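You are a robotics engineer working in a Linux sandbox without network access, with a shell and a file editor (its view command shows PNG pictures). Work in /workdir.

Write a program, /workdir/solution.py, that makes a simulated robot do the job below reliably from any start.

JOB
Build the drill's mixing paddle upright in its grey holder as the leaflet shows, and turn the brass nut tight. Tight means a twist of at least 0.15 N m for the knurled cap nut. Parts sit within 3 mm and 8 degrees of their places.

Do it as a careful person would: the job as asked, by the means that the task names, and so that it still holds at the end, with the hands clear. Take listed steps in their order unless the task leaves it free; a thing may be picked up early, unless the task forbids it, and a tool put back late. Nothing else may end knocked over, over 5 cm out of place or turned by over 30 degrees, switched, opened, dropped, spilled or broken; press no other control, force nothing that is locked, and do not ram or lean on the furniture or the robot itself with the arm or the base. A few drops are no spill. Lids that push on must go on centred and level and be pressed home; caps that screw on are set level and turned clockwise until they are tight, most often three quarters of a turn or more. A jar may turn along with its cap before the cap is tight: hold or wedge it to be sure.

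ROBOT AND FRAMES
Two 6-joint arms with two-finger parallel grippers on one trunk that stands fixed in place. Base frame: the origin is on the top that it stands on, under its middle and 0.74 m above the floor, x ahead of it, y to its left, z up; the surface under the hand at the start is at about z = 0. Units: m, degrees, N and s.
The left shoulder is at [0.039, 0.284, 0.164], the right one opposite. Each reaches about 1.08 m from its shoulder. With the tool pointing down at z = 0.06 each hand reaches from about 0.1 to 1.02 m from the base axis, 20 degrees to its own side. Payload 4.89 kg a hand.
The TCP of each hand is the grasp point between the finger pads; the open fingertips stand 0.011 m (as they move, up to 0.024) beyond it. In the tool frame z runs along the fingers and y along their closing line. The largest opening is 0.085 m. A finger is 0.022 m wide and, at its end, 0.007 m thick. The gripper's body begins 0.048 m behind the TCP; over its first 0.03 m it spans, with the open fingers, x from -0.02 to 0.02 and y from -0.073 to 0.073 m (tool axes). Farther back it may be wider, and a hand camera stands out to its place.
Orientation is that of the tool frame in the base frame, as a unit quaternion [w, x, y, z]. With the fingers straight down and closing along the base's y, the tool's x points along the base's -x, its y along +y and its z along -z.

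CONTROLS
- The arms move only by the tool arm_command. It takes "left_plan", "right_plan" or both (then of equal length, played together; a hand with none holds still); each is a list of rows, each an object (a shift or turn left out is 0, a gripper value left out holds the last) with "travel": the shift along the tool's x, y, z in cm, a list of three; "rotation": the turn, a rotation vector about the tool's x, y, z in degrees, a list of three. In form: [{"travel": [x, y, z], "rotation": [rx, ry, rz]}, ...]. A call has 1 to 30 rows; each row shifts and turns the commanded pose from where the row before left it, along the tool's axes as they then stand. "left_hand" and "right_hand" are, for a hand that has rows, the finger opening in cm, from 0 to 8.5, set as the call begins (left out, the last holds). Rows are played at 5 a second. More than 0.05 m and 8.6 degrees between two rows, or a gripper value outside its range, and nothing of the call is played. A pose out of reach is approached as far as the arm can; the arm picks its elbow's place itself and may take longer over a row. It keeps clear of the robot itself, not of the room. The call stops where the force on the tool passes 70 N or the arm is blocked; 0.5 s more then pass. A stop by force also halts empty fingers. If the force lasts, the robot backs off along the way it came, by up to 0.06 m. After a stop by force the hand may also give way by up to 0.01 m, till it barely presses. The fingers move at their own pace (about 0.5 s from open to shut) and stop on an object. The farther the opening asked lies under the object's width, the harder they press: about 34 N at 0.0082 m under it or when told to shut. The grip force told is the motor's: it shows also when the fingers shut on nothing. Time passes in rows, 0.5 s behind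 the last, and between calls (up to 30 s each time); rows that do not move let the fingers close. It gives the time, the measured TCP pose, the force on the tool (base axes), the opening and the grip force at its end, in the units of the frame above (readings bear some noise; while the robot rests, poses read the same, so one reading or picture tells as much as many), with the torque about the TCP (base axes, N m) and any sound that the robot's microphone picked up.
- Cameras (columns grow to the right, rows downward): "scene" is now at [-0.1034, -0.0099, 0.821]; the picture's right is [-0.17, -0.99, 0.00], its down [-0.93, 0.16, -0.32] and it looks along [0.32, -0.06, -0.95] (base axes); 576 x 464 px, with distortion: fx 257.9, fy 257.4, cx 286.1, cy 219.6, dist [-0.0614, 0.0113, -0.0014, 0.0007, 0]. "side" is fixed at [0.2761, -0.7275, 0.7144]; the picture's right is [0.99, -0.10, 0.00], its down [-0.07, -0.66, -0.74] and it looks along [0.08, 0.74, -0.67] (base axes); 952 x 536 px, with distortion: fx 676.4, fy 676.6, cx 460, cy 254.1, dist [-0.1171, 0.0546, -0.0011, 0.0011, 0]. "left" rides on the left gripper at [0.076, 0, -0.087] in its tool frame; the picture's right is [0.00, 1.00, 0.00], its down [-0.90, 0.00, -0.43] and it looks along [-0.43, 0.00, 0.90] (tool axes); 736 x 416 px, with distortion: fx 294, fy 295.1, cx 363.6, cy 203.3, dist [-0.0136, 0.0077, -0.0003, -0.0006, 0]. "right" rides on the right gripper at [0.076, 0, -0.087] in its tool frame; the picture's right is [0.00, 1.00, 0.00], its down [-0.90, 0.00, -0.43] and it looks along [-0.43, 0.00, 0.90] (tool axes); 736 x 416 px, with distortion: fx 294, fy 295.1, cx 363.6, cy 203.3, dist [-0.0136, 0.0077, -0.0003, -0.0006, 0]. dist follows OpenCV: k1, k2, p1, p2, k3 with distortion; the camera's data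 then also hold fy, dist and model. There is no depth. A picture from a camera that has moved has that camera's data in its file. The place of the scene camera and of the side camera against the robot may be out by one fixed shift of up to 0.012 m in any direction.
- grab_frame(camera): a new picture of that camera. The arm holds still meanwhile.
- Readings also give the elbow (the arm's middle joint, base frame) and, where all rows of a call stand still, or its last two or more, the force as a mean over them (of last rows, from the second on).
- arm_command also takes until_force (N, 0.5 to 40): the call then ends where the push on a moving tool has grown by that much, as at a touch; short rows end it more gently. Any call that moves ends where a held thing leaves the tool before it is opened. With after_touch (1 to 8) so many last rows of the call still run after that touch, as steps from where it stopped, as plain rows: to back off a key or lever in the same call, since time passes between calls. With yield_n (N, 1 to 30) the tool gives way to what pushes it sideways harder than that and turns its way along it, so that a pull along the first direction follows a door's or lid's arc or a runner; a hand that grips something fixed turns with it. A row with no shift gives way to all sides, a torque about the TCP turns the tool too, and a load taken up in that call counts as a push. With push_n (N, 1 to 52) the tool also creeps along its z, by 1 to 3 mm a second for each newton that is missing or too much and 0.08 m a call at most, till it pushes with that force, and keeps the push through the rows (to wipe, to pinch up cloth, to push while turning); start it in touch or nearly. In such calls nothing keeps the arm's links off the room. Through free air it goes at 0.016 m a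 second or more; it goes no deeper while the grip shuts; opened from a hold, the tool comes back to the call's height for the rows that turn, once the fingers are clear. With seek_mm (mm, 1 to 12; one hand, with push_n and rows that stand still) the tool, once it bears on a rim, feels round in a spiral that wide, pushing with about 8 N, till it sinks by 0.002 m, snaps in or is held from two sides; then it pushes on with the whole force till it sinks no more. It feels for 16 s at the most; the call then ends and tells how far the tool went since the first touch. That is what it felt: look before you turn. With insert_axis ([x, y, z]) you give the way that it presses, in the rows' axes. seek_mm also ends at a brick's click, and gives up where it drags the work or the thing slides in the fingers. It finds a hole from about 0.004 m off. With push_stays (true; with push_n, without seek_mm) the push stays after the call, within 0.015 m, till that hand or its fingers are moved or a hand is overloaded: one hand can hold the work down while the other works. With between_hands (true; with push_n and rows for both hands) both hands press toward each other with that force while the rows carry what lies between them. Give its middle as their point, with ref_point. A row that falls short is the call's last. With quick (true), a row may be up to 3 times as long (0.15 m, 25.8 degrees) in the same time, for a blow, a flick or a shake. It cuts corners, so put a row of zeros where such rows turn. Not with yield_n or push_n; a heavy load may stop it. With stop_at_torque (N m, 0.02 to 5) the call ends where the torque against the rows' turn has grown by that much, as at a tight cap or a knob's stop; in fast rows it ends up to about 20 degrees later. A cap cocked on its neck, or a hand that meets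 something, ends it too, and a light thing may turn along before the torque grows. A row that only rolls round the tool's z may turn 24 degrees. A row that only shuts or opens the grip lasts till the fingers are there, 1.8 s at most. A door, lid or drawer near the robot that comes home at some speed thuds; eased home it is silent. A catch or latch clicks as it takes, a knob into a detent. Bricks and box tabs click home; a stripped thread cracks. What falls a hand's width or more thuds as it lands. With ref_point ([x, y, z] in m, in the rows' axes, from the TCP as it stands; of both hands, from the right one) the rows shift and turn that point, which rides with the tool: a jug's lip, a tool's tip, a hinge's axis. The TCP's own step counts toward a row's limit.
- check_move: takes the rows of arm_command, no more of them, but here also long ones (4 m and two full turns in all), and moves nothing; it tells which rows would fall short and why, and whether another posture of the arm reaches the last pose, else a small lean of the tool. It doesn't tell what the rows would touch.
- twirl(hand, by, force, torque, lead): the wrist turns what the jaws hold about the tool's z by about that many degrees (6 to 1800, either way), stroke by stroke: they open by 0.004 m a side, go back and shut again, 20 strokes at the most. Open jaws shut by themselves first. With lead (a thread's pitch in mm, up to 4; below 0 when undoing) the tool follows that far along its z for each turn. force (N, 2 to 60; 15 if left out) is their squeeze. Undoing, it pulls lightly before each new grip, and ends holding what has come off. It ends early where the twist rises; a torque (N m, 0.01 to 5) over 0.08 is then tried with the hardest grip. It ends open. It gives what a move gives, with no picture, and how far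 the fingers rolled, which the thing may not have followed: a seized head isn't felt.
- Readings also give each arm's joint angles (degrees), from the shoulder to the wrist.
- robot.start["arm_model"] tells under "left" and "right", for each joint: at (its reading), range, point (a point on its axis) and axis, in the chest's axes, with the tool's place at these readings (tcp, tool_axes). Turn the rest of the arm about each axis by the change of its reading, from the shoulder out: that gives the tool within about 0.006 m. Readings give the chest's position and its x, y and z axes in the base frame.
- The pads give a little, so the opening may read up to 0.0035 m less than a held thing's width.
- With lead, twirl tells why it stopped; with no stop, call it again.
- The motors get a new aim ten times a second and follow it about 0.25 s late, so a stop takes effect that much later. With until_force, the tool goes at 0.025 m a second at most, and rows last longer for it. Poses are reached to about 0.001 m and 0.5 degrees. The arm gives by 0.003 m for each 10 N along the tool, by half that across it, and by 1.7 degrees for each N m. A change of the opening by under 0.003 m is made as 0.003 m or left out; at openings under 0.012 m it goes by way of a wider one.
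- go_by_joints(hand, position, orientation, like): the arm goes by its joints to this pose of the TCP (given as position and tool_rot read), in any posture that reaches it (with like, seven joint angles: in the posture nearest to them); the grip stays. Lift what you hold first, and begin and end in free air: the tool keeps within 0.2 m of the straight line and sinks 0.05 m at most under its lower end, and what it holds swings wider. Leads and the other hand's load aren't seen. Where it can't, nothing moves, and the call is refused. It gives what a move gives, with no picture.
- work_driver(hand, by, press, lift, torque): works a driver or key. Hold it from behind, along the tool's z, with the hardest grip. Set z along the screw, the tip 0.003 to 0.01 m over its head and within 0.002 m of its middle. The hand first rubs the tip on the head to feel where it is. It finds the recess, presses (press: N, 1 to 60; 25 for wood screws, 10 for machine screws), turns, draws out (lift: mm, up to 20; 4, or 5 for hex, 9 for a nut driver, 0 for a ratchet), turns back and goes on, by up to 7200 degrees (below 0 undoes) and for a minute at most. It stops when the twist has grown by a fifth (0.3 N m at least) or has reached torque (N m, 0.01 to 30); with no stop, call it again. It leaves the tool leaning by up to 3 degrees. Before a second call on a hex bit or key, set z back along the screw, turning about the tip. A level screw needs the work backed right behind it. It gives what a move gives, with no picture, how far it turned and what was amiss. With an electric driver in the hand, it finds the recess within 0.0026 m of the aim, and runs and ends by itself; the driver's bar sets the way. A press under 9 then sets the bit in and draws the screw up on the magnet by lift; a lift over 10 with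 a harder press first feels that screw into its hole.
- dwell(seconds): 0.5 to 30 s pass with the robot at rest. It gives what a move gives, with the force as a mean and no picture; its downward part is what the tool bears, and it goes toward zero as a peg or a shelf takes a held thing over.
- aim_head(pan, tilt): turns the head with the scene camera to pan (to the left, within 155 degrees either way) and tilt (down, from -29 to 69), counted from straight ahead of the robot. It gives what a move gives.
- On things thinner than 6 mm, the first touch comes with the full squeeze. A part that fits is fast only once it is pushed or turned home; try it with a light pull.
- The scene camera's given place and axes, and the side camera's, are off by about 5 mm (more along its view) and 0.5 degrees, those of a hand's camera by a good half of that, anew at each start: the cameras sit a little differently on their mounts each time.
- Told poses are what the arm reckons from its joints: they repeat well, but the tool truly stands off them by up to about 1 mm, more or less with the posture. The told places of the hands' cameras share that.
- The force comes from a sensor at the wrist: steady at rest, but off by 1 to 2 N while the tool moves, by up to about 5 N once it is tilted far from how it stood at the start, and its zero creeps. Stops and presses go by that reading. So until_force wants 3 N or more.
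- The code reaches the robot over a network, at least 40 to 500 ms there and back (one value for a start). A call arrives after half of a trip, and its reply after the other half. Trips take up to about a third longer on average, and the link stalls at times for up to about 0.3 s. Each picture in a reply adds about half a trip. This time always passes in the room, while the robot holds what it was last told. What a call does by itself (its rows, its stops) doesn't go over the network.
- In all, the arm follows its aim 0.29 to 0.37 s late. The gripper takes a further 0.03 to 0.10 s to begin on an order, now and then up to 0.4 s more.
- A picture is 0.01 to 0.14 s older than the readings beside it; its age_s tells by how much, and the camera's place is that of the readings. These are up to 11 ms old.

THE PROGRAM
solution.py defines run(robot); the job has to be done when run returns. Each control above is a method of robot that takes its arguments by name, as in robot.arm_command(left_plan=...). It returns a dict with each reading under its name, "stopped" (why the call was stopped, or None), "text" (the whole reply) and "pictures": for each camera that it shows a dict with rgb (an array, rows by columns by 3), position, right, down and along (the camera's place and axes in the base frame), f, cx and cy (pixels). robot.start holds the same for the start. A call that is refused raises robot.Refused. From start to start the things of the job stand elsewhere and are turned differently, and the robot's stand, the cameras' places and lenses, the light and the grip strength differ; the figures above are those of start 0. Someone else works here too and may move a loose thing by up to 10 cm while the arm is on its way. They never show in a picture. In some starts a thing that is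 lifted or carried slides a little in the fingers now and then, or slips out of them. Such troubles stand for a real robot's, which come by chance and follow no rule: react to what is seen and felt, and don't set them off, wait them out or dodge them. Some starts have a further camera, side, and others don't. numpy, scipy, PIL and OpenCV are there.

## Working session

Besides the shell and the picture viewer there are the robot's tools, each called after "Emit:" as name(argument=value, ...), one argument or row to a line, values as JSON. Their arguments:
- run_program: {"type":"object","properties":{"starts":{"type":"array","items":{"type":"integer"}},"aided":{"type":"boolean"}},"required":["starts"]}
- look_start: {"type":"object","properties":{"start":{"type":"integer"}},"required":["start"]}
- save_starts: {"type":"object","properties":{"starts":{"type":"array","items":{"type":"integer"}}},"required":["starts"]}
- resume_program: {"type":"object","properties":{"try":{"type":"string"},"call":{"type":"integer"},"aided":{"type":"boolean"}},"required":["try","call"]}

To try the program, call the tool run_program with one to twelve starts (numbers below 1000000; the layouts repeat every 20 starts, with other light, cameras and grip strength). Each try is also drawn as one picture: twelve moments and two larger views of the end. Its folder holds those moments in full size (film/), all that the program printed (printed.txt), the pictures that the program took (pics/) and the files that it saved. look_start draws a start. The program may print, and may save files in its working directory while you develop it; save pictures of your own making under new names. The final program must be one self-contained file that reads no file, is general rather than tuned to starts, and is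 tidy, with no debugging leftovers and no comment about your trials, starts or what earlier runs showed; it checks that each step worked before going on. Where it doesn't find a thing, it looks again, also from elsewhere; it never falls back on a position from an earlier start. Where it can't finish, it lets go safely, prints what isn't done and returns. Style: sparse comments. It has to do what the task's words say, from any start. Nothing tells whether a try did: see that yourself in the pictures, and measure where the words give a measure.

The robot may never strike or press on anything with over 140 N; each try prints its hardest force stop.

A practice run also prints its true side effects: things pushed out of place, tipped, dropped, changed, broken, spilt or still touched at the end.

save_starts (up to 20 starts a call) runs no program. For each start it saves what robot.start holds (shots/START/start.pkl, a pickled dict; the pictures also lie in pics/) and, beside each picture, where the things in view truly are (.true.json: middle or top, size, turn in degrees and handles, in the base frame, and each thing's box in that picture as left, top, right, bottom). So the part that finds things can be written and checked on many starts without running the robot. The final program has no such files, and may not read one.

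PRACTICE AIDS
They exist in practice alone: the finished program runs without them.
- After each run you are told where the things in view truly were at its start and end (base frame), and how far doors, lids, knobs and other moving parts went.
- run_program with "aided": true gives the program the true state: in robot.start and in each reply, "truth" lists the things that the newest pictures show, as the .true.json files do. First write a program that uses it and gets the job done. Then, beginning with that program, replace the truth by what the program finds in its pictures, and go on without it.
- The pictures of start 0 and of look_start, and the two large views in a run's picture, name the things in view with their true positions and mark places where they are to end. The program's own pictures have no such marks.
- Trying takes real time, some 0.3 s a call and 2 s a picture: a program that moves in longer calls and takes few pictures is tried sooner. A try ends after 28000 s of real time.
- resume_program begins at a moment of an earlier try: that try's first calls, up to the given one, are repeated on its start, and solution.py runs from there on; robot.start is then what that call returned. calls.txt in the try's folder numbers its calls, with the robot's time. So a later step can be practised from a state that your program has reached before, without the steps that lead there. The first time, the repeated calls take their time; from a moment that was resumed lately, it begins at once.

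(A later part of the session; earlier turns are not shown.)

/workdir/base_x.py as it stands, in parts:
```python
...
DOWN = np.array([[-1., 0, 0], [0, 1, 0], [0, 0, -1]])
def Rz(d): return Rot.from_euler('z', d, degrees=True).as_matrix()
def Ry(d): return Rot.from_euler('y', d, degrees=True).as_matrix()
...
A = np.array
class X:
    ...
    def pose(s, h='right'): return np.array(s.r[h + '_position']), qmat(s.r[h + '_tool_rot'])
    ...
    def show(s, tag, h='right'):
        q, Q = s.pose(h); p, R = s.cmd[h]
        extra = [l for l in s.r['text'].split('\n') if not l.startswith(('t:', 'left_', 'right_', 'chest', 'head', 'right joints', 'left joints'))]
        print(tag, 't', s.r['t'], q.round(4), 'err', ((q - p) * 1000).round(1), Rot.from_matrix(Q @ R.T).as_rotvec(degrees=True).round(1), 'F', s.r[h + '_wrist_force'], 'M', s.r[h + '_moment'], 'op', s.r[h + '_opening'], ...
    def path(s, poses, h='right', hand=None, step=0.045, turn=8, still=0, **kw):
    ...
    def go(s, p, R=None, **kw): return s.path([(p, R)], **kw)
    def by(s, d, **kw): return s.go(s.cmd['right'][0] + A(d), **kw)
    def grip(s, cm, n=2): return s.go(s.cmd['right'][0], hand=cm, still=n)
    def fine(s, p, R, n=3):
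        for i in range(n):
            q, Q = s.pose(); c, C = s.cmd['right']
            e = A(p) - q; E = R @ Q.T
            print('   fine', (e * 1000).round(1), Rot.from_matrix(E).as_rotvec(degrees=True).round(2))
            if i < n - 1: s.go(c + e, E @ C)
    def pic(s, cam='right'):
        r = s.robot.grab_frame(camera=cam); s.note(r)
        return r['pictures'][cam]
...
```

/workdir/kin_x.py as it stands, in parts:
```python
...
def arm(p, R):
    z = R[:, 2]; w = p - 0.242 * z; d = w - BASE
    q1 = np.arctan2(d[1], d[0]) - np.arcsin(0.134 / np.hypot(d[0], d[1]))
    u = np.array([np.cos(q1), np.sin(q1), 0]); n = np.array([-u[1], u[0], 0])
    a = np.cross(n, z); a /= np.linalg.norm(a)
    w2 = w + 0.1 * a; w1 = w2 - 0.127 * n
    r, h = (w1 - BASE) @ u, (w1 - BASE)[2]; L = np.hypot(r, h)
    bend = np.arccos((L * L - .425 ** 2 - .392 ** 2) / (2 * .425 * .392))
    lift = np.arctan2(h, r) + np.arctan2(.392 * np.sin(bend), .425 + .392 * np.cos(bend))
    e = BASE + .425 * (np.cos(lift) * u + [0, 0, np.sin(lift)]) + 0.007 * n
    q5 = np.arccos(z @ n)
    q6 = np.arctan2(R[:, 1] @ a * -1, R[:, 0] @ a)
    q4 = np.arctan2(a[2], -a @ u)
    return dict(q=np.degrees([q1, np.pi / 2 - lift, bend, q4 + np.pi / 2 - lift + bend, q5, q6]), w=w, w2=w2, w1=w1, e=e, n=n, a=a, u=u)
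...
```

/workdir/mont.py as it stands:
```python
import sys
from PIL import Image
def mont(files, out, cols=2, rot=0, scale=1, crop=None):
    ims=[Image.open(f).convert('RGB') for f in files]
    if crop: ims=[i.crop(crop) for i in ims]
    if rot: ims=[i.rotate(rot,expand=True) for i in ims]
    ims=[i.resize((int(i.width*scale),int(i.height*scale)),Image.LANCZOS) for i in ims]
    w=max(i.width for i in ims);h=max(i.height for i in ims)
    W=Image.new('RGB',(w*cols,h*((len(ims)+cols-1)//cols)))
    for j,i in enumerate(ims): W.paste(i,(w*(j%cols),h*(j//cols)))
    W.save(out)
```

```bash
cd /workdir; cut -c1-420 $(ls -d runs/* | tail -1)/printed.txt
```

```text
go t 71.2 [ 0.2075 -0.2103  0.2935] err [ 0.9  0.1 -0.1] [0. 0. 0.] F [-0.3, 0.5, -0.3] M [-0.08, -0.05, -0.02] op 0.0404 0.0 []
go t 77.0 [0.2186 0.1714 0.0906] err [-1.4  0.4  0.6] [-0.2  0.2  0.2] F [-0.5, -0.1, -0.4] M [0.0, -0.06, 0.0] op 0.0364 0.1 []
go t 79.1 [0.2187 0.1717 0.04  ] err [-1.3  0.7  0.5] [-0.2  0.2  0.2] F [-0.1, 0.3, 0.4] M [-0.05, -0.01, -0.01] op 0.0364 0.0 []
go t 80.9 [0.2186 0.1716 0.0402] err [-1.4  0.6  0.7] [-0.1  0.1  0.2] F [0.0, -0.1, 0.2] M [0.0, 0.0, 0.0] op 0.024 34.0 []
go t 83.3 [0.2183 0.1712 0.0703] err [-1.7  0.2  0.8] [0.  0.2 0.2] F [-0.7, 0.1, -0.8] M [-0.04, -0.1, -0.02] op 0.024 34.3 []
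go t 87.7 [ 0.207  -0.2103  0.2535] err [0.  0.7 0. ] [-0.1  0.1  0.2] F [-0.1, -0.1, 0.2] M [0.01, -0.01, 0.01] op 0.024 33.9 []
go t 94.1 [ 0.2066 -0.2105  0.1738] err [-0.4  0.5  0.8] [-0.1  0.1  0.2] F [0.2, 0.0, 0.2] M [-0.02, 0.02, 0.01] op 0.024 33.9 []
{'name': 'splash guard', 'centre': [0.207, -0.211, 0.153], 'size': [0.1, 0.1, 0.022], 'yaw': -151.0, 'tilt': 0, 'foot_top_z': [0.142, 0.164]} {'name': 'paddle shaft', 'centre': [0.207, -0.211, 0.111], 'size': [0.022, 0.022, 0.213], 'yaw': -101.0, 'tilt': 0, 'foot_top_z': [0.005, 0.218]}
go t 97.1 [ 0.2065 -0.2105  0.1738] err [-0.5  0.5  0.8] [-0.1  0.1  0.2] F [0.1, 0.1, 0.4] M [-0.03, 0.01, 0.02] op 0.034 0.0 []
{'name': 'splash guard', 'centre': [0.207, -0.211, 0.084], 'size': [0.1, 0.1, 0.022], 'yaw': -151.0, 'tilt': 0, 'foot_top_z': [0.073, 0.095]} {'name': 'paddle shaft', 'centre': [0.207, -0.21, 0.111], 'size': [0.022, 0.022, 0.213], 'yaw': -101.0, 'tilt': 0, 'foot_top_z': [0.005, 0.218]}
go t 102.0 [0.2291 0.0455 0.1145] err [-0.9  0.5  1.5] [-0.2  0.2  0.2] F [0.2, -0.2, 0.4] M [0.03, 0.03, 0.02] op 0.0368 0.0 []
go t 104.0 [0.2284 0.0461 0.0629] err [-1.6  1.1  1.4] [-0.2  0.2  0.2] F [-0.2, -0.3, -0.2] M [0.03, -0.02, 0.01] op 0.0368 0.0 []
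go t 105.7 [0.2284 0.046  0.0631] err [-1.6  1.   1.6] [-0.1  0.1  0.2] F [0.2, 0.0, 1.0] M [0.02, -0.09, 0.0] op 0.018 34.3 []
go t 107.9 [0.2284 0.0456 0.0928] err [-1.6  0.6  1.3] [-0.1  0.1  0.2] F [0.1, 0.1, -0.5] M [-0.01, 0.04, -0.01] op 0.018 33.7 []
go t 111.4 [ 0.2064 -0.211   0.2766] err [-0.6  0.   1.1] [-0.1  0.1  0.2] F [-0.3, 0.1, 0.2] M [-0.01, -0.04, 0.02] op 0.018 33.5 []
go t 118.7 [ 0.207  -0.2106  0.175 ] err [0.  0.4 2. ] [-0.1  0.1  0.2] F [-0.4, 0.6, -0.4] M [-0.11, -0.05, 0.0] op 0.018 33.8 []
{'name': 'long spacer', 'centre': [0.207, -0.212, 0.143], 'size': [0.018, 0.018, 0.045], 'yaw': -90.0, 'tilt': 1, 'foot_top_z': [0.12, 0.165]} {'name': 'paddle shaft', 'centre': [0.207, -0.211, 0.111], 'size': [0.022, 0.022, 0.213], 'yaw': -101.0, 'tilt': 0, 'foot_top_z': [0.005, 0.218]}
go t 121.8 [ 0.2069 -0.2107  0.175 ] err [-0.1  0.3  2. ] [-0.1  0.1  0.2] F [-0.2, 0.4, -0.4] M [-0.07, -0.03, 0.0] op 0.034 0.0 []
{'name': 'long spacer', 'centre': [0.207, -0.211, 0.118], 'size': [0.018, 0.018, 0.045], 'yaw': -91.0, 'tilt': 0, 'foot_top_z': [0.095, 0.14]} {'name': 'paddle shaft', 'centre': [0.207, -0.21, 0.111], 'size': [0.022, 0.022, 0.213], 'yaw': -101.0, 'tilt': 0, 'foot_top_z': [0.005, 0.218]}
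go t 127.4 [0.0822 0.16   0.0951] err [-1.8  0.   3.1] [-0.2  0.2  0.2] F [0.2, 0.0, 0.5] M [0.0, 0.04, 0.01] op 0.0368 0.0 []
go t 129.6 [0.0826 0.1604 0.0491] err [-1.4  0.4  2.6] [0.  0.2 0.2] F [-0.7, 0.4, -0.1] M [-0.05, -0.1, 0.01] op 0.0368 0.0 []
go t 131.3 [0.0826 0.1604 0.0491] err [-1.4  0.4  2.6] [0.  0.2 0.2] F [-0.3, 0.3, -0.2] M [-0.05, -0.03, 0.01] op 0.0 27.1 []
go t 133.7 [0.0825 0.1601 0.0794] err [-1.5  0.1  2.9] [-0.1  0.1  0.2] F [0.1, -0.1, -0.2] M [-0.01, 0.01, -0.01] op 0.0 27.6 []
go t 137.7 [ 0.2061 -0.2109  0.2632] err [-0.9  0.1  2.7] [ 0.2  0.1 -0.1] F [0.4, 0.1, -0.1] M [-0.02, 0.08, -0.01] op 0.0 27.8 []
go t 141.2 [ 0.2074 -0.2109  0.2415] err [ 0.4  0.1 66. ] [ 0.2  0.  -0.1] F [-0.3, -0.5, 0.6] M [0.07, -0.03, -0.01] op 0.0 24.2 ["stopped in row 8 (right hand): the force on the tool changed by as much as was asked; the commanded pose now lies on the row's line, as far along as the tool got"]
{'name': 'six-blade turbine', 'centre': [0.161, 0.125, 0.02], 'size': [0.054, 0.048, 0.024], 'yaw': 175.0, 'tilt': 0, 'foot_top_z': [0.008, 0.032]} {'name': 'paddle shaft', 'centre': [0.207, -0.21, 0.111], 'size': [0.022, 0.022, 0.213], 'yaw': -101.0, 'tilt': 0, 'foot_top_z': [0.005, 0.218]}
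go t 144.1 [ 0.2074 -0.2109  0.2415] err [0. 0. 0.] [0. 0. 0.] F [-0.1, -0.1, -0.2] M [0.0, 0.01, 0.01] op 0.034 0.0 []
{'name': 'six-blade turbine', 'centre': [0.161, 0.125, 0.02], 'size': [0.054, 0.048, 0.024], 'yaw': 175.0, 'tilt': 0, 'foot_top_z': [0.008, 0.032]} {'name': 'paddle shaft', 'centre': [0.207, -0.211, 0.111], 'size': [0.022, 0.022, 0.213], 'yaw': -101.0, 'tilt': 0, 'foot_top_z': [0.005, 0.218]}
go t 149.0 [0.1272 0.0151 0.0882] err [-1.8  0.1  0.2] [-0.4  0.1  0.3] F [0.0, 0.3, 0.6] M [-0.05, -0.01, -0.01] op 0.0368 0.1 []
go t 151.1 [0.1267 0.0142 0.038 ] err [-2.3 -0.8 -0.5] [-0.3  0.   0.3] F [-0.1, 0.6, 0.4] M [-0.09, -0.03, 0.02] op 0.0368 0.0 []
go t 152.9 [0.1267 0.0142 0.0382] err [-2.3 -0.8 -0.3] [-0.3  0.   0.3] F [0.1, 0.7, 0.4] M [-0.11, 0.0, 0.0] op 0.018 34.0 []
go t 155.3 [0.1268 0.0146 0.0683] err [-2.2 -0.4 -0.2] [-0.3  0.   0.3] F [0.5, 0.1, -0.7] M [-0.03, 0.08, -0.02] op 0.018 34.7 []
go t 159.1 [ 0.2063 -0.2106  0.2527] err [-0.7  0.4  0.2] [0.  0.2 0.3] F [0.4, 0.5, 0.2] M [-0.1, 0.05, 0.0] op 0.018 34.0 []
go t 164.3 [ 0.2065 -0.2107  0.1915] err [-0.5  0.3  0. ] [-0.1  0.2  0.3] F [0.2, 0.2, 0.4] M [-0.05, 0.05, 0.02] op 0.018 34.1 []
{'name': 'short spacer', 'centre': [0.206, -0.21, 0.172], 'size': [0.018, 0.018, 0.02], 'yaw': -176.0, 'tilt': 0, 'foot_top_z': [0.162, 0.182]} {'name': 'paddle shaft', 'centre': [0.207, -0.21, 0.111], 'size': [0.022, 0.022, 0.213], 'yaw': -101.0, 'tilt': 0, 'foot_top_z': [0.005, 0.218]}
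go t 167.4 [ 0.2065 -0.2107  0.1916] err [-0.5  0.3  0.1] [-0.1  0.2  0.3] F [0.1, 0.3, 0.5] M [-0.06, 0.05, 0.02] op 0.0336 0.1 []
{'name': 'short spacer', 'centre': [0.207, -0.211, 0.15], 'size': [0.018, 0.018, 0.02], 'yaw': -175.0, 'tilt': 0, 'foot_top_z': [0.14, 0.16]} {'name': 'paddle shaft', 'centre': [0.207, -0.211, 0.111], 'size': [0.022, 0.022, 0.213], 'yaw': -101.0, 'tilt': 0, 'foot_top_z': [0.005, 0.218]}
go t 172.5 [0.1371 0.0643 0.0923] err [-2.9 -0.7  0.3] [-0.1  0.2  0.3] F [0.1, 0.2, 0.3] M [-0.03, 0.02, 0.0] op 0.0368 0.0 []
go t 174.6 [0.1373 0.064  0.0464] err [-2.7 -1.  -0.1] [-0.1  0.2  0.3] F [0.5, -0.1, 0.1] M [0.01, 0.07, 0.02] op 0.0368 0.0 []
go t 176.6 [0.1373 0.064  0.0467] err [-2.7 -1.   0.2] [0.  0.2 0.3] F [0.6, -0.1, 0.5] M [-0.01, 0.09, 0.0] op 0.0208 34.1 []
go t 178.7 [0.1371 0.0639 0.0766] err [-2.9 -1.1  0.1] [0.  0.2 0.3] F [-0.1, 0.4, 0.0] M [-0.07, -0.02, -0.01] op 0.0208 33.9 []
go t 182.3 [ 0.2064 -0.2113  0.2608] err [-0.6 -0.3  0.3] [-0.1  0.2  0.2] F [-0.4, 0.2, -0.5] M [-0.05, -0.04, 0.0] op 0.0208 34.0 []
go t 186.7 [ 0.2064 -0.2112  0.22  ] err [-0.6 -0.2  0.5] [0.  0.3 0.2] F [0.3, 0.1, -0.6] M [-0.05, 0.04, 0.0] op 0.0208 33.6 []
{'name': 'three-blade propeller', 'centre': [0.21, -0.213, 0.194], 'size': [0.039, 0.044, 0.024], 'yaw': -41.0, 'tilt': 0, 'foot_top_z': [0.181, 0.206]} {'name': 'paddle shaft', 'centre': [0.207, -0.211, 0.111], 'size': [0.022, 0.022, 0.213], 'yaw': -101.0, 'tilt': 0, 'foot_top_z': [0.005, 0.218]}
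go t 189.8 [ 0.2065 -0.2112  0.22  ] err [-0.5 -0.2  0.5] [0.  0.3 0.2] F [0.3, 0.0, -0.5] M [-0.02, 0.04, 0.01] op 0.0336 0.1 []
{'name': 'three-blade propeller', 'centre': [0.209, -0.213, 0.172], 'size': [0.039, 0.044, 0.024], 'yaw': -39.0, 'tilt': 0, 'foot_top_z': [0.16, 0.184]} {'name': 'paddle shaft', 'centre': [0.207, -0.211, 0.111], 'size': [0.022, 0.022, 0.213], 'yaw': -101.0, 'tilt': 0, 'foot_top_z': [0.005, 0.218]}
go t 194.6 [ 0.1512 -0.0564  0.0864] err [-1.8 -0.4  0.4] [0.  0.3 0.2] F [0.5, 0.2, 0.5] M [-0.04, 0.05, -0.01] op 0.0416 0.1 []
go t 197.7 [ 0.1516 -0.0545  0.0534] err [-1.4  1.5 19.9] [0.  0.3 0.2] F [0.4, 0.0, -0.7] M [-0.03, 0.06, 0.0] op 0.0416 0.0 ['the right forearm leant on something, up to 29 N', 'stops so far: 1', 'stopped in row 2 (right hand): the arm was blocked (forearm on something outside); the commanded pose is now the measured one']
go t 199.5 [ 0.1517 -0.0544  0.0534] err [0.1 0.1 0. ] [0. 0. 0.] F [0.4, 0.3, -0.7] M [-0.06, 0.07, -0.01] op 0.0 27.8 ['stops so far: 1']
go t 201.7 [ 0.1513 -0.0545  0.0836] err [-0.3  0.   0.2] [0. 0. 0.] F [0.4, 0.1, -0.2] M [-0.03, 0.07, -0.01] op 0.0 27.9 ['stops so far: 1']
go t 204.9 [ 0.2059 -0.2108  0.2481] err [-1.1  0.2  0.6] [ 0.   0.  -0.2] F [0.6, 0.4, 0.0] M [-0.08, 0.08, 0.01] op 0.0 27.5 ['stops so far: 1']
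go t 208.0 [ 0.2066 -0.2112  0.2414] err [-0.4 -0.2 13.9] [ 0.   0.  -0.2] F [-0.1, 0.1, 0.3] M [-0.04, -0.02, 0.0] op 0.0 23.5 ['stops so far: 1', "stopped in row 6 (right hand): the force on the tool changed by as much as was asked; the commanded pose now lies on the row's line, as far along as the tool got"]
{'name': 'knurled cap nut', 'centre': [0.153, -0.056, 0.017], 'size': [0.026, 0.026, 0.018], 'yaw': 76.0, 'tilt': 0, 'foot_top_z': [0.008, 0.026]} {'name': 'paddle shaft', 'centre': [0.207, -0.211, 0.111], 'size': [0.022, 0.022, 0.213], 'yaw': -101.0, 'tilt': 0, 'foot_top_z': [0.005, 0.218]}
```

```bash
cd /workdir; sed -i 's/q4 = np.arctan2(a\[2\], -a @ u)/q4 = np.arctan2(-a[2], -a @ u)/' kin_x.py; python3 -c "
from kin_x import *
print(arm(np.array([ 0.1516,-0.0545,0.0534]),DOWN))
print(arm(np.array([ 0.129,0.015,0.038]),Rz(90)@DOWN))
from mont import *
import glob
f=sorted(glob.glob('runs/007_start0/pics/*.png')); print([x.split('/')[-1] for x in f])
"; tail -14 runs/007_start0/calls.txt; ls runs/007_start0/film
```

```text
{'q': array([ 55.09892703,  -1.0303792 , 139.51728607, 138.48690687,  90.        ,  55.09892703]), 'w': array([ 0.1516, -0.0545,  0.2954]), 'w2': array([ 0.09438388, -0.13651412,  0.2954    ]), 'w1': array([ 0.1985418 , -0.20917859,  0.2954    ]), 'e': array([ 0.04988622, -0.42226287,  0.58893128]), 'n': array([-0.82014116,  0.57216123,  0.        ]), 'a': array([-0.57216123, -0.82014116, -0.        ]), 'u': array([0.57216123, 0.82014116, 0.        ])}
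{'q': array([ 63.2742106 ,   9.60394433, 131.02643295, 140.63037728,  90.        , -26.7257894 ]), 'w': array([0.129, 0.015, 0.28 ]), 'w2': array([ 0.08402789, -0.07431691,  0.28      ]), 'w1': array([ 0.19746036, -0.13143148,  0.28      ]), 'e': array([ 0.08563554, -0.3535213 ,  0.58304344]), 'n': array([-0.89316905,  0.44972107,  0.        ]), 'a': array([-0.44972107, -0.89316905, -0.        ]), 'u': array([0.44972107, 0.89316905, 0.        ])}
['061_side.png', '064_scene.png', '065_right.png', '068_right.png', '071_right.png', '075_right.png', '076_side.png', '080_right.png', '081_side.png', '083_right.png', '084_side.png', '087_right.png', '090_right.png', '094_right.png', '095_side.png', '098_right.png', '099_side.png', '101_right.png', '102_side.png', '105_right.png', '108_right.png', '112_right.png', '113_side.png', '115_right.png', '116_side.png', '118_right.png', '119_side.png', '122_right.png', '126_right.png', '129_right.png', '130_side.png', '133_right.png', '134_side.png', '136_right.png', '137_side.png', '139_right.png', '143_right.png', '146_right.png', '147_side.png', '150_right.png', '151_side.png', '153_right.png', '154_side.png', '156_right.png', '160_right.png', '163_right.png', '164_side.png', '166_right.png', '168_side.png']
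128 190.1 s grab_frame
129 190.8 s grab_frame
130 194.6 s arm_command
131 195.0 s grab_frame
132 197.7 s arm_command
133 199.5 s arm_command
134 199.9 s grab_frame
135 201.7 s arm_command
136 204.9 s arm_command
137 205.3 s grab_frame
138 205.8 s grab_frame
139 208.0 s arm_command
140 208.4 s grab_frame
141 209.0 s grab_frame
00_0s.png
01_18s.png
02_30s.png
03_46s.png
04_70s.png
05_83s.png
06_94s.png
07_119s.png
08_138s.png
09_164s.png
10_187s.png
11_209s.png
```

View /workdir/runs/007_start0/film.png

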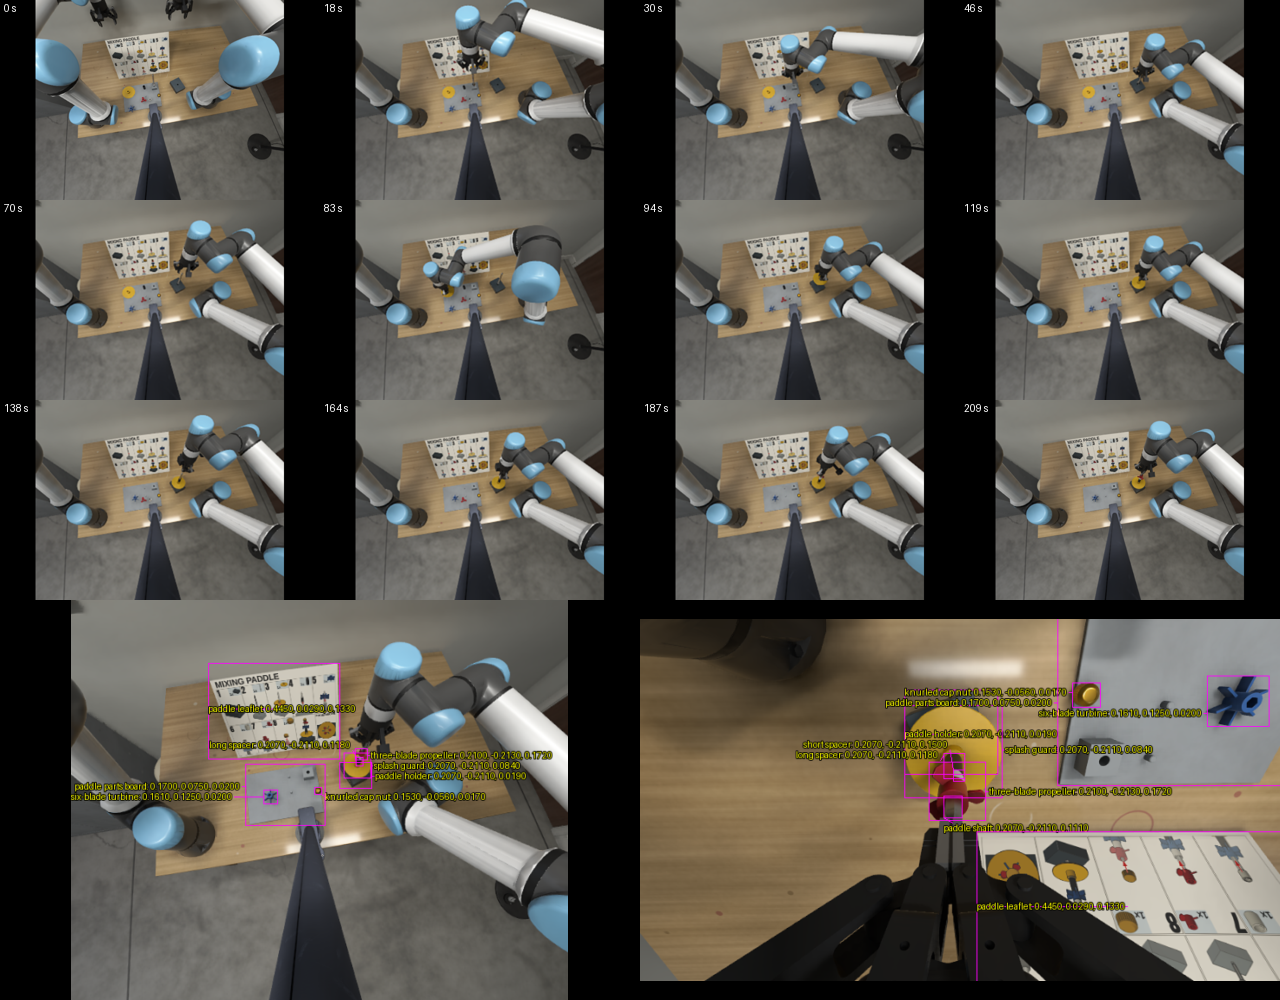

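```bash
cd /workdir; grep -n " 12[0-9]\.. s" runs/007_start0/calls.txt; cat base_x.py > solution.py; cat >> solution.py <<'EOF'
def run(robot):
    x = X(robot)
    x.by([0, 0, 0.1]); x.cmd['right'] = x.pose()
    x.pic('scene'); x.pic()
    H = A(x.T['paddle holder']['centre']); hy = x.T['paddle holder']['yaw']
    for name, depth, seat, sym in (('six-blade turbine', .009, .164, 60), ('short spacer', .013, .184, 0), ('three-blade propeller', .009, .208, 120), ('knurled cap nut', .016, .226, 0)):
        y0 = 90 if name != 'knurled cap nut' else 0
        if 'nut' in name:
            P = A(x.T[name]['centre']); R = Rz(135) @ Ry(25) @ DOWN; print(R[:, 2])
            c = A([P[0], P[1], .010]) + A([0, 0, .0235 * np.cos(.436) + .011 * np.sin(.436)]) ; c[:2] -= R[:2, 2] * .012
            x.path([([H[0], H[1], .29], None), ([P[0], P[1], .29], R), (c + [0, 0, .05], R)], hand=4.2); x.pic(); x.pic('side')
            x.go(c); x.grip(0); x.pic(); x.pic('side'); x.by([0, 0, .06], step=.02); x.by([0, .15, 0]); print(x.T[name])
            x.by([0, 0, -.062], step=.005, until_force=3); x.grip(4.2); x.by([0, 0, .06]); x.pic(); print(x.T[name])
        for k in range(3):
            t = x.T[name]; P = A(t['centre']); top = t['foot_top_z'][1]; off = 0.0235 - depth
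            if 'prop' in name: P = P - .0033 * A([np.cos(np.radians(t['yaw'])), np.sin(np.radians(t['yaw'])), 0])
            R = Rz(y0) @ DOWN
            c = x.cmd['right'][0]
            x.path([([c[0], c[1], .29], None), ([P[0], P[1], .29], R), ([P[0], P[1], top + .06], R)], hand=3.6 if 'nut' not in name else 4.2); x.pic()
            if x.T[name]['centre'] == t['centre']: break
        x.go([P[0], P[1], top + off]); x.fine([P[0], P[1], top + off], R, 2); x.grip(0); x.pic(); print(x.T[name])
        R2 = Rz(y0 + ((hy - t['yaw'] + sym / 2) % sym - sym / 2 if sym else 0)) @ DOWN
        h = t['size'][2]
        x.by([0, 0, .03], step=.01)
        x.path([([P[0], P[1], .3], None), ([H[0], H[1], .3], R2), ([H[0], H[1], .218 + h + off + .004], R2)]); x.fine([H[0], H[1], .218 + h + off + .004], R2, 2); x.pic(); x.pic('side')
        if 'nut' in name: break
        goal = max(seat + off - .003, .173)
        x.go([H[0], H[1], goal], step=.004, until_force=4); x.pic(); x.pic('side'); print(x.T[name], x.T['paddle shaft'])
        x.grip(3.4); x.pic(); x.pic('side'); print(x.T[name], x.T['paddle shaft'])
    x.by([0, 0, -.02], step=.002, until_force=3); x.pic(); x.pic('side'); print(x.T[name], x.T['paddle shaft'])
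EOF
```

```text
82:82 121.8 s arm_command
83:83 122.2 s grab_frame
84:84 122.8 s grab_frame
85:85 127.4 s arm_command
86:86 127.9 s grab_frame
87:87 129.6 s arm_command
```

Emit:
resume_program(
  try="007_start0",
  call=84,
  aided=true,
)

```text
start 0: the program ran to its end; ended at 254 s after 83 calls; force stops 0; side effects: mx nut is still touched; picture: runs/008_start0/film.png
truly, at the start (base frame, m): paddle holder middle [0.207, -0.211, 0.019], turned -161.0 degrees; paddle shaft middle [0.225, -0.03, 0.114], turned -90.0 degrees; splash guard middle [0.22, 0.171, 0.019], turned -151.0 degrees; long spacer middle [0.23, 0.045, 0.031], turned -90.0 degrees; six-blade turbine middle [0.084, 0.16, 0.02], turned -172.0 degrees; short spacer middle [0.129, 0.015, 0.018], turned -177.0 degrees; three-blade propeller middle [0.14, 0.065, 0.02], turned 8.0 degrees; knurled cap nut middle [0.153, -0.056, 0.017], turned 76.0 degrees; paddle leaflet middle [0.445, 0.029, 0.133], turned -90.0 degrees
truly, at the end (base frame, m): paddle holder middle [0.207, -0.211, 0.019], turned -161.0 degrees; splash guard middle [0.207, -0.211, 0.084], turned -151.0 degrees; long spacer middle [0.208, -0.211, 0.118], turned -91.0 degrees; six-blade turbine middle [0.208, -0.211, 0.152], turned -161.0 degrees; short spacer middle [0.208, -0.211, 0.174], turned -178.0 degrees; three-blade propeller middle [0.211, -0.213, 0.196], turned -41.0 degrees; knurled cap nut middle [0.208, -0.211, 0.224], turned 76.0 degrees; paddle parts board middle [0.17, 0.075, 0.02], turned -90.0 degrees; paddle leaflet middle [0.445, 0.029, 0.133], turned -90.0 degrees
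35 ] err [-0.5 -0.8  1.1] [-0.3  0.3 -0. ] F [-0.3, 0.7, 0.4] M [-0.15, -0.09, -0.02] op 0.026 33.7 ["stopped in row 13 (right hand): the force on the tool changed by as much as was asked; the commanded pose now lies on the row's line, as far along as the tool got"]
go t 228.2 [0.1489 0.0968 0.035 ] err [0. 0. 0.] [0. 0. 0.] F [-0.2, 0.8, -0.2] M [-0.13, -0.06, -0.01] op 0.042 0.1 []
go t 229.6 [0.1486 0.0967 0.0956] err [-0.3 -0.1  0.6] [ 0.1 -0.   0.1] F [-0.8, 1.2, -1.3] M [-0.27, -0.19, -0.02] op 0.042 0.0 []
{'name': 'knurled cap nut', 'centre': [0.152, 0.093, 0.017], 'size': [0.026, 0.026, 0.018], 'yaw': 76.0, 'tilt': 0, 'foot_top_z': [0.008, 0.026]}
go t 236.8 [0.1506 0.0925 0.086 ] err [-1.4 -0.5  0. ] [ 0.  -0.1  0.2] F [-0.2, 0.7, 0.2] M [-0.09, -0.03, 0.01] op 0.042 0.0 []
go t 238.8 [0.1509 0.093  0.0336] err [-1.1  0.   0.1] [ 0.  -0.1  0.2] F [0.0, 0.5, 0.1] M [-0.1, 0.01, -0.02] op 0.042 0.1 []
   fine [ 1.1  0.  -0.1] [ 0.    0.11 -0.23]
go t 240.1 [0.1518 0.0927 0.0336] err [-1.3 -0.3  0.2] [ 0.1 -0.2 -0.1] F [0.1, 0.4, -0.3] M [-0.06, 0.02, -0.01] op 0.042 0.3 []
   fine [ 0.2  0.3 -0.1] [-0.11  0.11  0.34]
go t 241.9 [0.1518 0.0926 0.0336] err [-1.3 -0.4  0.2] [ 0.1 -0.2 -0.1] F [-0.1, -0.3, -0.1] M [-0.01, 0.01, 0.0] op 0.0252 33.7 []
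{'name': 'knurled cap nut', 'centre': [0.152, 0.093, 0.017], 'size': [0.026, 0.026, 0.018], 'yaw': 76.0, 'tilt': 0, 'foot_top_z': [0.008, 0.026]}
go t 244.3 [0.1516 0.0932 0.0636] err [-1.5  0.2  0.2] [ 0.1 -0.2 -0.1] F [0.2, 0.6, -1.0] M [-0.12, 0.04, -0.01] op 0.0252 34.1 []
go t 248.3 [ 0.2048 -0.2111  0.2477] err [-2.2 -0.1  0.2] [ 0.1 -0.1 -0.3] F [0.0, 0.3, -0.4] M [-0.06, 0.01, 0.0] op 0.0252 34.2 []
   fine [ 2.2  0.1 -0.2] [-0.11  0.11  0.34]
go t 249.6 [ 0.2079 -0.211   0.247 ] err [-1.3 -0.1 -0.3] [ 0.2 -0.2 -0.1] F [-0.1, 0.0, -0.4] M [-0.04, 0.01, 0.0] op 0.0252 33.9 []
   fine [-0.9  0.   0.5] [-0.11  0.11 -0.23]
go t 252.8 [ 0.208  -0.2108  0.2403] err [-1.2  0.1 13. ] [ 0.2 -0.2 -0.1] F [0.4, 0.6, 0.5] M [-0.08, 0.13, -0.01] op 0.0252 32.9 ["stopped in row 6 (right hand): the force on the tool changed by as much as was asked; the commanded pose now lies on the row's line, as far along as the tool got"]
{'name': 'knurled cap nut', 'centre': [0.208, -0.211, 0.224], 'size': [0.026, 0.026, 0.018], 'yaw': 76.0, 'tilt': 0, 'foot_top_z': [0.215, 0.233]} {'name': 'paddle shaft', 'centre': [0.208, -0.211, 0.111], 'size': [0.022, 0.022, 0.213], 'yaw': -101.0, 'tilt': 0, 'foot_top_z': [0.005, 0.218]}
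```

```bash
cd /workdir; cut -c1-420 $(ls -d runs/* | tail -1)/printed.txt;  tail -3 $(ls -d runs/* | tail -1)/calls.txt
```

```text
go t 124.6 [ 0.2065 -0.2105  0.2751] err [-0.3  0.3  0.4] [ 0.  -0.2 -0. ] F [-0.1, 0.1, -1.0] M [-0.02, -0.01, -0.02] op 0.034 0.0 []
go t 129.8 [0.0845 0.1603 0.0931] err [0.5 0.3 1.1] [-0.1  0.2  0.2] F [0.1, 0.0, 0.1] M [0.0, 0.01, 0.0] op 0.0368 0.1 []
go t 133.9 [0.1611 0.1257 0.0931] err [0.1 0.7 1.1] [0.  0.2 0.2] F [0.0, -0.3, 0.1] M [0.05, 0.01, 0.0] op 0.0368 0.1 []
go t 135.9 [0.1607 0.1254 0.047 ] err [-0.3  0.4  0.5] [-0.1  0.2  0.2] F [-0.5, -0.2, -0.1] M [0.02, -0.05, -0.01] op 0.0368 0.0 []
   fine [ 0.3 -0.4 -0.5] [ 0.08 -0.24 -0.16]
go t 137.1 [0.1607 0.1254 0.0468] err [-0.6  0.8  0.8] [-0.1  0.4 -0.2] F [-0.3, 0.0, -0.1] M [0.0, -0.03, 0.01] op 0.0368 0.1 []
   fine [ 0.3 -0.4 -0.3] [-0.   -0.16  0.32]
go t 138.9 [0.1615 0.1251 0.0468] err [0.2 0.5 0.8] [-0.1  0.4 -0.2] F [0.5, 0.2, 0.3] M [-0.06, 0.09, 0.01] op 0.0208 33.9 []
{'name': 'six-blade turbine', 'centre': [0.162, 0.125, 0.02], 'size': [0.054, 0.048, 0.024], 'yaw': 175.0, 'tilt': 0, 'foot_top_z': [0.008, 0.032]}
go t 141.2 [0.1615 0.1248 0.0765] err [0.2 0.2 0.5] [-0.1  0.4 -0.2] F [0.0, 0.5, -0.6] M [-0.09, -0.02, 0.0] op 0.0208 33.5 []
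go t 145.0 [ 0.2064 -0.2117  0.26  ] err [-0.6 -0.7 -0.5] [ 0.2  0.4 -0.1] F [-0.2, -1.6, -0.7] M [0.22, -0.02, 0.02] op 0.0208 33.3 []
   fine [0.6 0.7 0.5] [-0.25 -0.38  0.08]
go t 146.2 [ 0.2074 -0.2109  0.2607] err [-0.2 -0.6 -0.3] [ 0.3  0.2 -0.2] F [0.5, -0.3, -0.2] M [0.02, 0.08, 0.0] op 0.0208 34.0 []
   fine [-0.4 -0.1 -0.2] [-0.03  0.16  0.08]
go t 152.9 [ 0.2062 -0.2114  0.1786] err [-0.8 -0.4  3.1] [ 0.3  0.2 -0.2] F [0.3, 0.3, 0.9] M [-0.05, 0.06, 0.02] op 0.0208 33.5 ["stopped in row 22 (right hand): the force on the tool changed by as much as was asked; the commanded pose now lies on the row's line, as far along as the tool got"]
{'name': 'six-blade turbine', 'centre': [0.206, -0.212, 0.152], 'size': [0.054, 0.048, 0.024], 'yaw': -161.0, 'tilt': 1, 'foot_top_z': [0.14, 0.164]} {'name': 'paddle shaft', 'centre': [0.207, -0.211, 0.111], 'size': [0.022, 0.022, 0.213], 'yaw': -101.0, 'tilt': 0, 'foot_top_z': [0.005, 0.218]}
go t 155.9 [ 0.2062 -0.2114  0.1786] err [0. 0. 0.] [0. 0. 0.] F [0.2, 0.2, 0.0] M [-0.04, 0.04, 0.02] op 0.0336 0.1 []
{'name': 'six-blade turbine', 'centre': [0.207, -0.211, 0.152], 'size': [0.054, 0.048, 0.024], 'yaw': -161.0, 'tilt': 0, 'foot_top_z': [0.14, 0.164]} {'name': 'paddle shaft', 'centre': [0.207, -0.21, 0.111], 'size': [0.022, 0.022, 0.213], 'yaw': -101.0, 'tilt': 0, 'foot_top_z': [0.005, 0.218]}
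go t 160.9 [0.128  0.0146 0.0874] err [-1.  -0.4 -0.6] [-0.2  0.1  0.1] F [0.2, 0.7, 0.1] M [-0.12, 0.03, 0.01] op 0.0368 0.0 []
go t 162.8 [0.1282 0.0142 0.0382] err [-0.8 -0.8 -0.3] [-0.2  0.1  0.1] F [0.1, -0.1, -0.3] M [0.02, 0.04, 0.02] op 0.0368 0.1 []
   fine [0.8 0.8 0.3] [ 0.24 -0.08 -0.08]
go t 164.1 [0.1294 0.0149 0.0378] err [-0.4 -0.9 -1. ] [-0.4  0.1  0.2] F [0.3, -0.3, 0.0] M [0.02, 0.06, -0.02] op 0.0368 0.0 []
   fine [-0.4  0.1  0.7] [ 0.16 -0.   -0.08]
go t 165.9 [0.1293 0.0149 0.0377] err [-0.5 -0.9 -1.1] [-0.4  0.1  0.2] F [0.5, -0.4, 0.2] M [0.03, 0.08, -0.03] op 0.018 34.3 []
{'name': 'short spacer', 'centre': [0.129, 0.015, 0.018], 'size': [0.018, 0.018, 0.02], 'yaw': -177.0, 'tilt': 0, 'foot_top_z': [0.008, 0.028]}
go t 168.1 [0.1292 0.0151 0.0678] err [-0.6 -0.7 -1. ] [-0.4  0.1  0.2] F [0.6, 0.3, -0.3] M [-0.05, 0.07, 0.01] op 0.018 33.9 []
go t 172.0 [ 0.2059 -0.2114  0.2522] err [-1.1 -0.4 -0.3] [-0.2  0.   0.1] F [-0.4, 0.3, 0.2] M [-0.05, -0.05, 0.01] op 0.018 33.1 []
   fine [1.1 0.4 0.3] [ 0.16 -0.   -0.08]
go t 173.4 [ 0.2071 -0.2107  0.2519] err [-1.  -0.1 -0.9] [-0.3  0.   0.2] F [0.6, 0.3, -0.4] M [-0.05, 0.07, 0.01] op 0.018 33.9 []
   fine [-0.1 -0.3  0.6] [ 0.16 -0.   -0.08]
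go t 178.9 [ 0.2064 -0.2107  0.1934] err [-0.6  0.3  1.9] [-0.3  0.   0.2] F [-0.4, 0.3, 0.3] M [-0.04, -0.08, 0.01] op 0.018 33.9 ["stopped in row 16 (right hand): the force on the tool changed by as much as was asked; the commanded pose now lies on the row's line, as far along as the tool got"]
{'name': 'short spacer', 'centre': [0.206, -0.211, 0.174], 'size': [0.018, 0.018, 0.02], 'yaw': -177.0, 'tilt': 0, 'foot_top_z': [0.164, 0.184]} {'name': 'paddle shaft', 'centre': [0.207, -0.211, 0.111], 'size': [0.022, 0.022, 0.213], 'yaw': -101.0, 'tilt': 0, 'foot_top_z': [0.005, 0.218]}
go t 182.0 [ 0.2064 -0.2107  0.1934] err [0. 0. 0.] [0. 0. 0.] F [-0.4, 0.2, -0.4] M [-0.03, -0.07, 0.02] op 0.0336 0.1 []
{'name': 'short spacer', 'centre': [0.207, -0.211, 0.174], 'size': [0.018, 0.018, 0.02], 'yaw': -177.0, 'tilt': 0, 'foot_top_z': [0.164, 0.184]} {'name': 'paddle shaft', 'centre': [0.207, -0.21, 0.111], 'size': [0.022, 0.022, 0.213], 'yaw': -101.0, 'tilt': 0, 'foot_top_z': [0.005, 0.218]}
go t 187.2 [0.1365 0.0639 0.0927] err [-0.2 -0.6  0.7] [-0.2  0.1  0.1] F [0.2, 0.0, -0.1] M [-0.01, 0.03, 0.01] op 0.0368 0.2 []
go t 189.2 [0.1367 0.0646 0.0467] err [-0.   0.1  0.2] [-0.2  0.1  0.1] F [0.6, 0.2, 0.4] M [-0.04, 0.09, 0.01] op 0.0368 0.0 []
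   fine [ 0.  -0.1 -0.2] [ 0.24 -0.08 -0.08]
go t 190.5 [0.1367 0.0645 0.0469] err [-0.1  0.   0.6] [ 0.2  0.  -0.3] F [0.3, 0.3, 0.1] M [-0.07, 0.04, 0.01] op 0.0368 0.0 []
   fine [ 0.   0.  -0.4] [-0.4   0.08  0.4 ]
go t 192.3 [0.1367 0.0645 0.047 ] err [-0.1  0.   0.7] [ 0.1  0.1 -0.2] F [0.8, 0.0, 0.5] M [-0.01, 0.12, 0.01] op 0.0208 33.7 []
{'name': 'three-blade propeller', 'centre': [0.14, 0.065, 0.02], 'size': [0.039, 0.044, 0.024], 'yaw': 8.0, 'tilt': 0, 'foot_top_z': [0.008, 0.032]}
go t 194.8 [0.1366 0.0644 0.077 ] err [-0.2 -0.1  0.7] [ 0.   0.  -0.2] F [0.7, 0.0, -0.1] M [-0.03, 0.1, -0.03] op 0.0208 33.9 []
go t 198.4 [ 0.2069 -0.2116  0.2608] err [-0.1 -0.6  0.3] [ 0.2  0.1 -0. ] F [0.8, 0.3, -0.7] M [-0.06, 0.11, 0.0] op 0.0208 33.9 []
   fine [ 0.1  0.6 -0.3] [-0.21 -0.08  0.04]
go t 199.6 [ 0.207  -0.2115  0.2606] err [-0.1 -1.1  0.4] [ 0.4  0.2 -0.1] F [0.8, 0.1, -0.5] M [-0.03, 0.12, 0.01] op 0.0208 33.2 []
   fine [ 0.   0.5 -0.1] [-0.21 -0.08  0.04]
go t 204.1 [ 0.2072 -0.2111  0.223 ] err [ 0.2 -0.1  3.5] [ 0.3 -0.2 -0.2] F [0.3, 0.2, 0.6] M [-0.03, 0.05, 0.02] op 0.0208 33.7 ["stopped in row 11 (right hand): the force on the tool changed by as much as was asked; the commanded pose now lies on the row's line, as far along as the tool got"]
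{'name': 'three-blade propeller', 'centre': [0.21, -0.213, 0.196], 'size': [0.039, 0.044, 0.024], 'yaw': -41.0, 'tilt': 0, 'foot_top_z': [0.184, 0.208]} {'name': 'paddle shaft', 'centre': [0.207, -0.211, 0.111], 'size': [0.022, 0.022, 0.213], 'yaw': -101.0, 'tilt': 0, 'foot_top_z': [0.005, 0.218]}
go t 207.0 [ 0.2072 -0.2111  0.223 ] err [0. 0. 0.] [0. 0. 0.] F [0.4, 0.1, 0.1] M [-0.04, 0.06, 0.01] op 0.0336 0.0 []
{'name': 'three-blade propeller', 'centre': [0.21, -0.213, 0.196], 'size': [0.039, 0.044, 0.024], 'yaw': -41.0, 'tilt': 0, 'foot_top_z': [0.184, 0.208]} {'name': 'paddle shaft', 'centre': [0.207, -0.211, 0.111], 'size': [0.022, 0.022, 0.213], 'yaw': -101.0, 'tilt': 0, 'foot_top_z': [0.005, 0.218]}
[ 0.29883624 -0.29883624 -0.90630779]
go t 213.4 [ 0.1482 -0.0532  0.0855] err [-1.2 -0.8 -0.4] [-0.4  0.   0.1] F [-0.7, 0.3, 0.0] M [-0.06, -0.11, 0.02] op 0.0416 0.0 []
go t 216.0 [ 0.1483 -0.0539  0.0348] err [-1.1 -1.5 -1.1] [-0.3 -0.   0. ] F [-0.4, 0.7, 0.1] M [-0.12, -0.04, -0.01] op 0.0416 0.1 []
go t 217.7 [ 0.1484 -0.0538  0.0351] err [-1.  -1.4 -0.8] [-0.1  0.1  0. ] F [-0.8, 0.5, 0.5] M [-0.11, -0.02, -0.02] op 0.026 34.4 []
go t 220.6 [ 0.1485 -0.0534  0.0949] err [-0.9 -1.  -1. ] [-0.1  0.1  0. ] F [-0.9, 0.5, -2.0] M [-0.16, -0.19, 0.01] op 0.026 34.1 []
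go t 222.5 [0.1484 0.0972 0.0946] err [-1.  -0.4 -1.3] [-0.3  0.3 -0. ] F [-0.5, 0.4, -1.1] M [-0.11, -0.1, 0.0] op 0.026 34.4 []
{'name': 'knurled cap nut', 'centre': [0.152, -0.057, 0.017], 'size': [0.026, 0.026, 0.018], 'yaw': 76.0, 'tilt': 0, 'foot_top_z': [0.008, 0.026]}
go t 226.3 [0.1489 0.0968 0.035 ] err [-0.5 -0.8  1.1] [-0.3  0.3 -0. ] F [-0.3, 0.7, 0.4] M [-0.15, -0.09, -0.02] op 0.026 33.7 ["stopped in row 13 (right hand): the force on the tool changed by as much as was asked; the commanded pose now lies on the row's line, as far along as the tool got"]
go t 228.2 [0.1489 0.0968 0.035 ] err [0. 0. 0.] [0. 0. 0.] F [-0.2, 0.8, -0.2] M [-0.13, -0.06, -0.01] op 0.042 0.1 []
go t 229.6 [0.1486 0.0967 0.0956] err [-0.3 -0.1  0.6] [ 0.1 -0.   0.1] F [-0.8, 1.2, -1.3] M [-0.27, -0.19, -0.02] op 0.042 0.0 []
{'name': 'knurled cap nut', 'centre': [0.152, 0.093, 0.017], 'size': [0.026, 0.026, 0.018], 'yaw': 76.0, 'tilt': 0, 'foot_top_z': [0.008, 0.026]}
go t 236.8 [0.1506 0.0925 0.086 ] err [-1.4 -0.5  0. ] [ 0.  -0.1  0.2] F [-0.2, 0.7, 0.2] M [-0.09, -0.03, 0.01] op 0.042 0.0 []
go t 238.8 [0.1509 0.093  0.0336] err [-1.1  0.   0.1] [ 0.  -0.1  0.2] F [0.0, 0.5, 0.1] M [-0.1, 0.01, -0.02] op 0.042 0.1 []
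   fine [ 1.1  0.  -0.1] [ 0.    0.11 -0.23]
go t 240.1 [0.1518 0.0927 0.0336] err [-1.3 -0.3  0.2] [ 0.1 -0.2 -0.1] F [0.1, 0.4, -0.3] M [-0.06, 0.02, -0.01] op 0.042 0.3 []
   fine [ 0.2  0.3 -0.1] [-0.11  0.11  0.34]
go t 241.9 [0.1518 0.0926 0.0336] err [-1.3 -0.4  0.2] [ 0.1 -0.2 -0.1] F [-0.1, -0.3, -0.1] M [-0.01, 0.01, 0.0] op 0.0252 33.7 []
{'name': 'knurled cap nut', 'centre': [0.152, 0.093, 0.017], 'size': [0.026, 0.026, 0.018], 'yaw': 76.0, 'tilt': 0, 'foot_top_z': [0.008, 0.026]}
go t 244.3 [0.1516 0.0932 0.0636] err [-1.5  0.2  0.2] [ 0.1 -0.2 -0.1] F [0.2, 0.6, -1.0] M [-0.12, 0.04, -0.01] op 0.0252 34.1 []
go t 248.3 [ 0.2048 -0.2111  0.2477] err [-2.2 -0.1  0.2] [ 0.1 -0.1 -0.3] F [0.0, 0.3, -0.4] M [-0.06, 0.01, 0.0] op 0.0252 34.2 []
   fine [ 2.2  0.1 -0.2] [-0.11  0.11  0.34]
go t 249.6 [ 0.2079 -0.211   0.247 ] err [-1.3 -0.1 -0.3] [ 0.2 -0.2 -0.1] F [-0.1, 0.0, -0.4] M [-0.04, 0.01, 0.0] op 0.0252 33.9 []
   fine [-0.9  0.   0.5] [-0.11  0.11 -0.23]
go t 252.8 [ 0.208  -0.2108  0.2403] err [-1.2  0.1 13. ] [ 0.2 -0.2 -0.1] F [0.4, 0.6, 0.5] M [-0.08, 0.13, -0.01] op 0.0252 32.9 ["stopped in row 6 (right hand): the force on the tool changed by as much as was asked; the commanded pose now lies on the row's line, as far along as the tool got"]
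{'name': 'knurled cap nut', 'centre': [0.208, -0.211, 0.224], 'size': [0.026, 0.026, 0.018], 'yaw': 76.0, 'tilt': 0, 'foot_top_z': [0.215, 0.233]} {'name': 'paddle shaft', 'centre': [0.208, -0.211, 0.111], 'size': [0.022, 0.022, 0.213], 'yaw': -101.0, 'tilt': 0, 'foot_top_z': [0.005, 0.218]}
165 252.8 s arm_command
166 253.3 s grab_frame
167 253.9 s grab_frame
```

```bash
cd /workdir; cat base_x.py > solution.py; cat >> solution.py <<'EOF'
def run(robot):
    x = X(robot)
    x.r = robot.dwell(seconds=0.5); x.cmd = {h: x.pose(h) for h in ('left', 'right')}
EOF
cat > solution.py <<'EOF'
EOF
sed -e "s/s.robot = robot; s.r = robot.start; s.T = {}/s.robot = robot; s.r = robot.start if 'left_position' in robot.start else robot.dwell(seconds=0.5); s.T = {}/" -i base_x.py; cat base_x.py > solution.py; cat >> solution.py <<'EOF'
def run(robot):
    x = X(robot)
    for i in range(8):
        x.r = robot.twirl(hand='right', by=720, force=15, torque=0.25, lead=0.8); x.show('twirl')
        x.pic('side'); x.pic(); print(x.T['knurled cap nut'], x.T['paddle holder'])
        if 'twist' in x.r['text'] and i > 4: break
EOF
```

```text
(no output)
```

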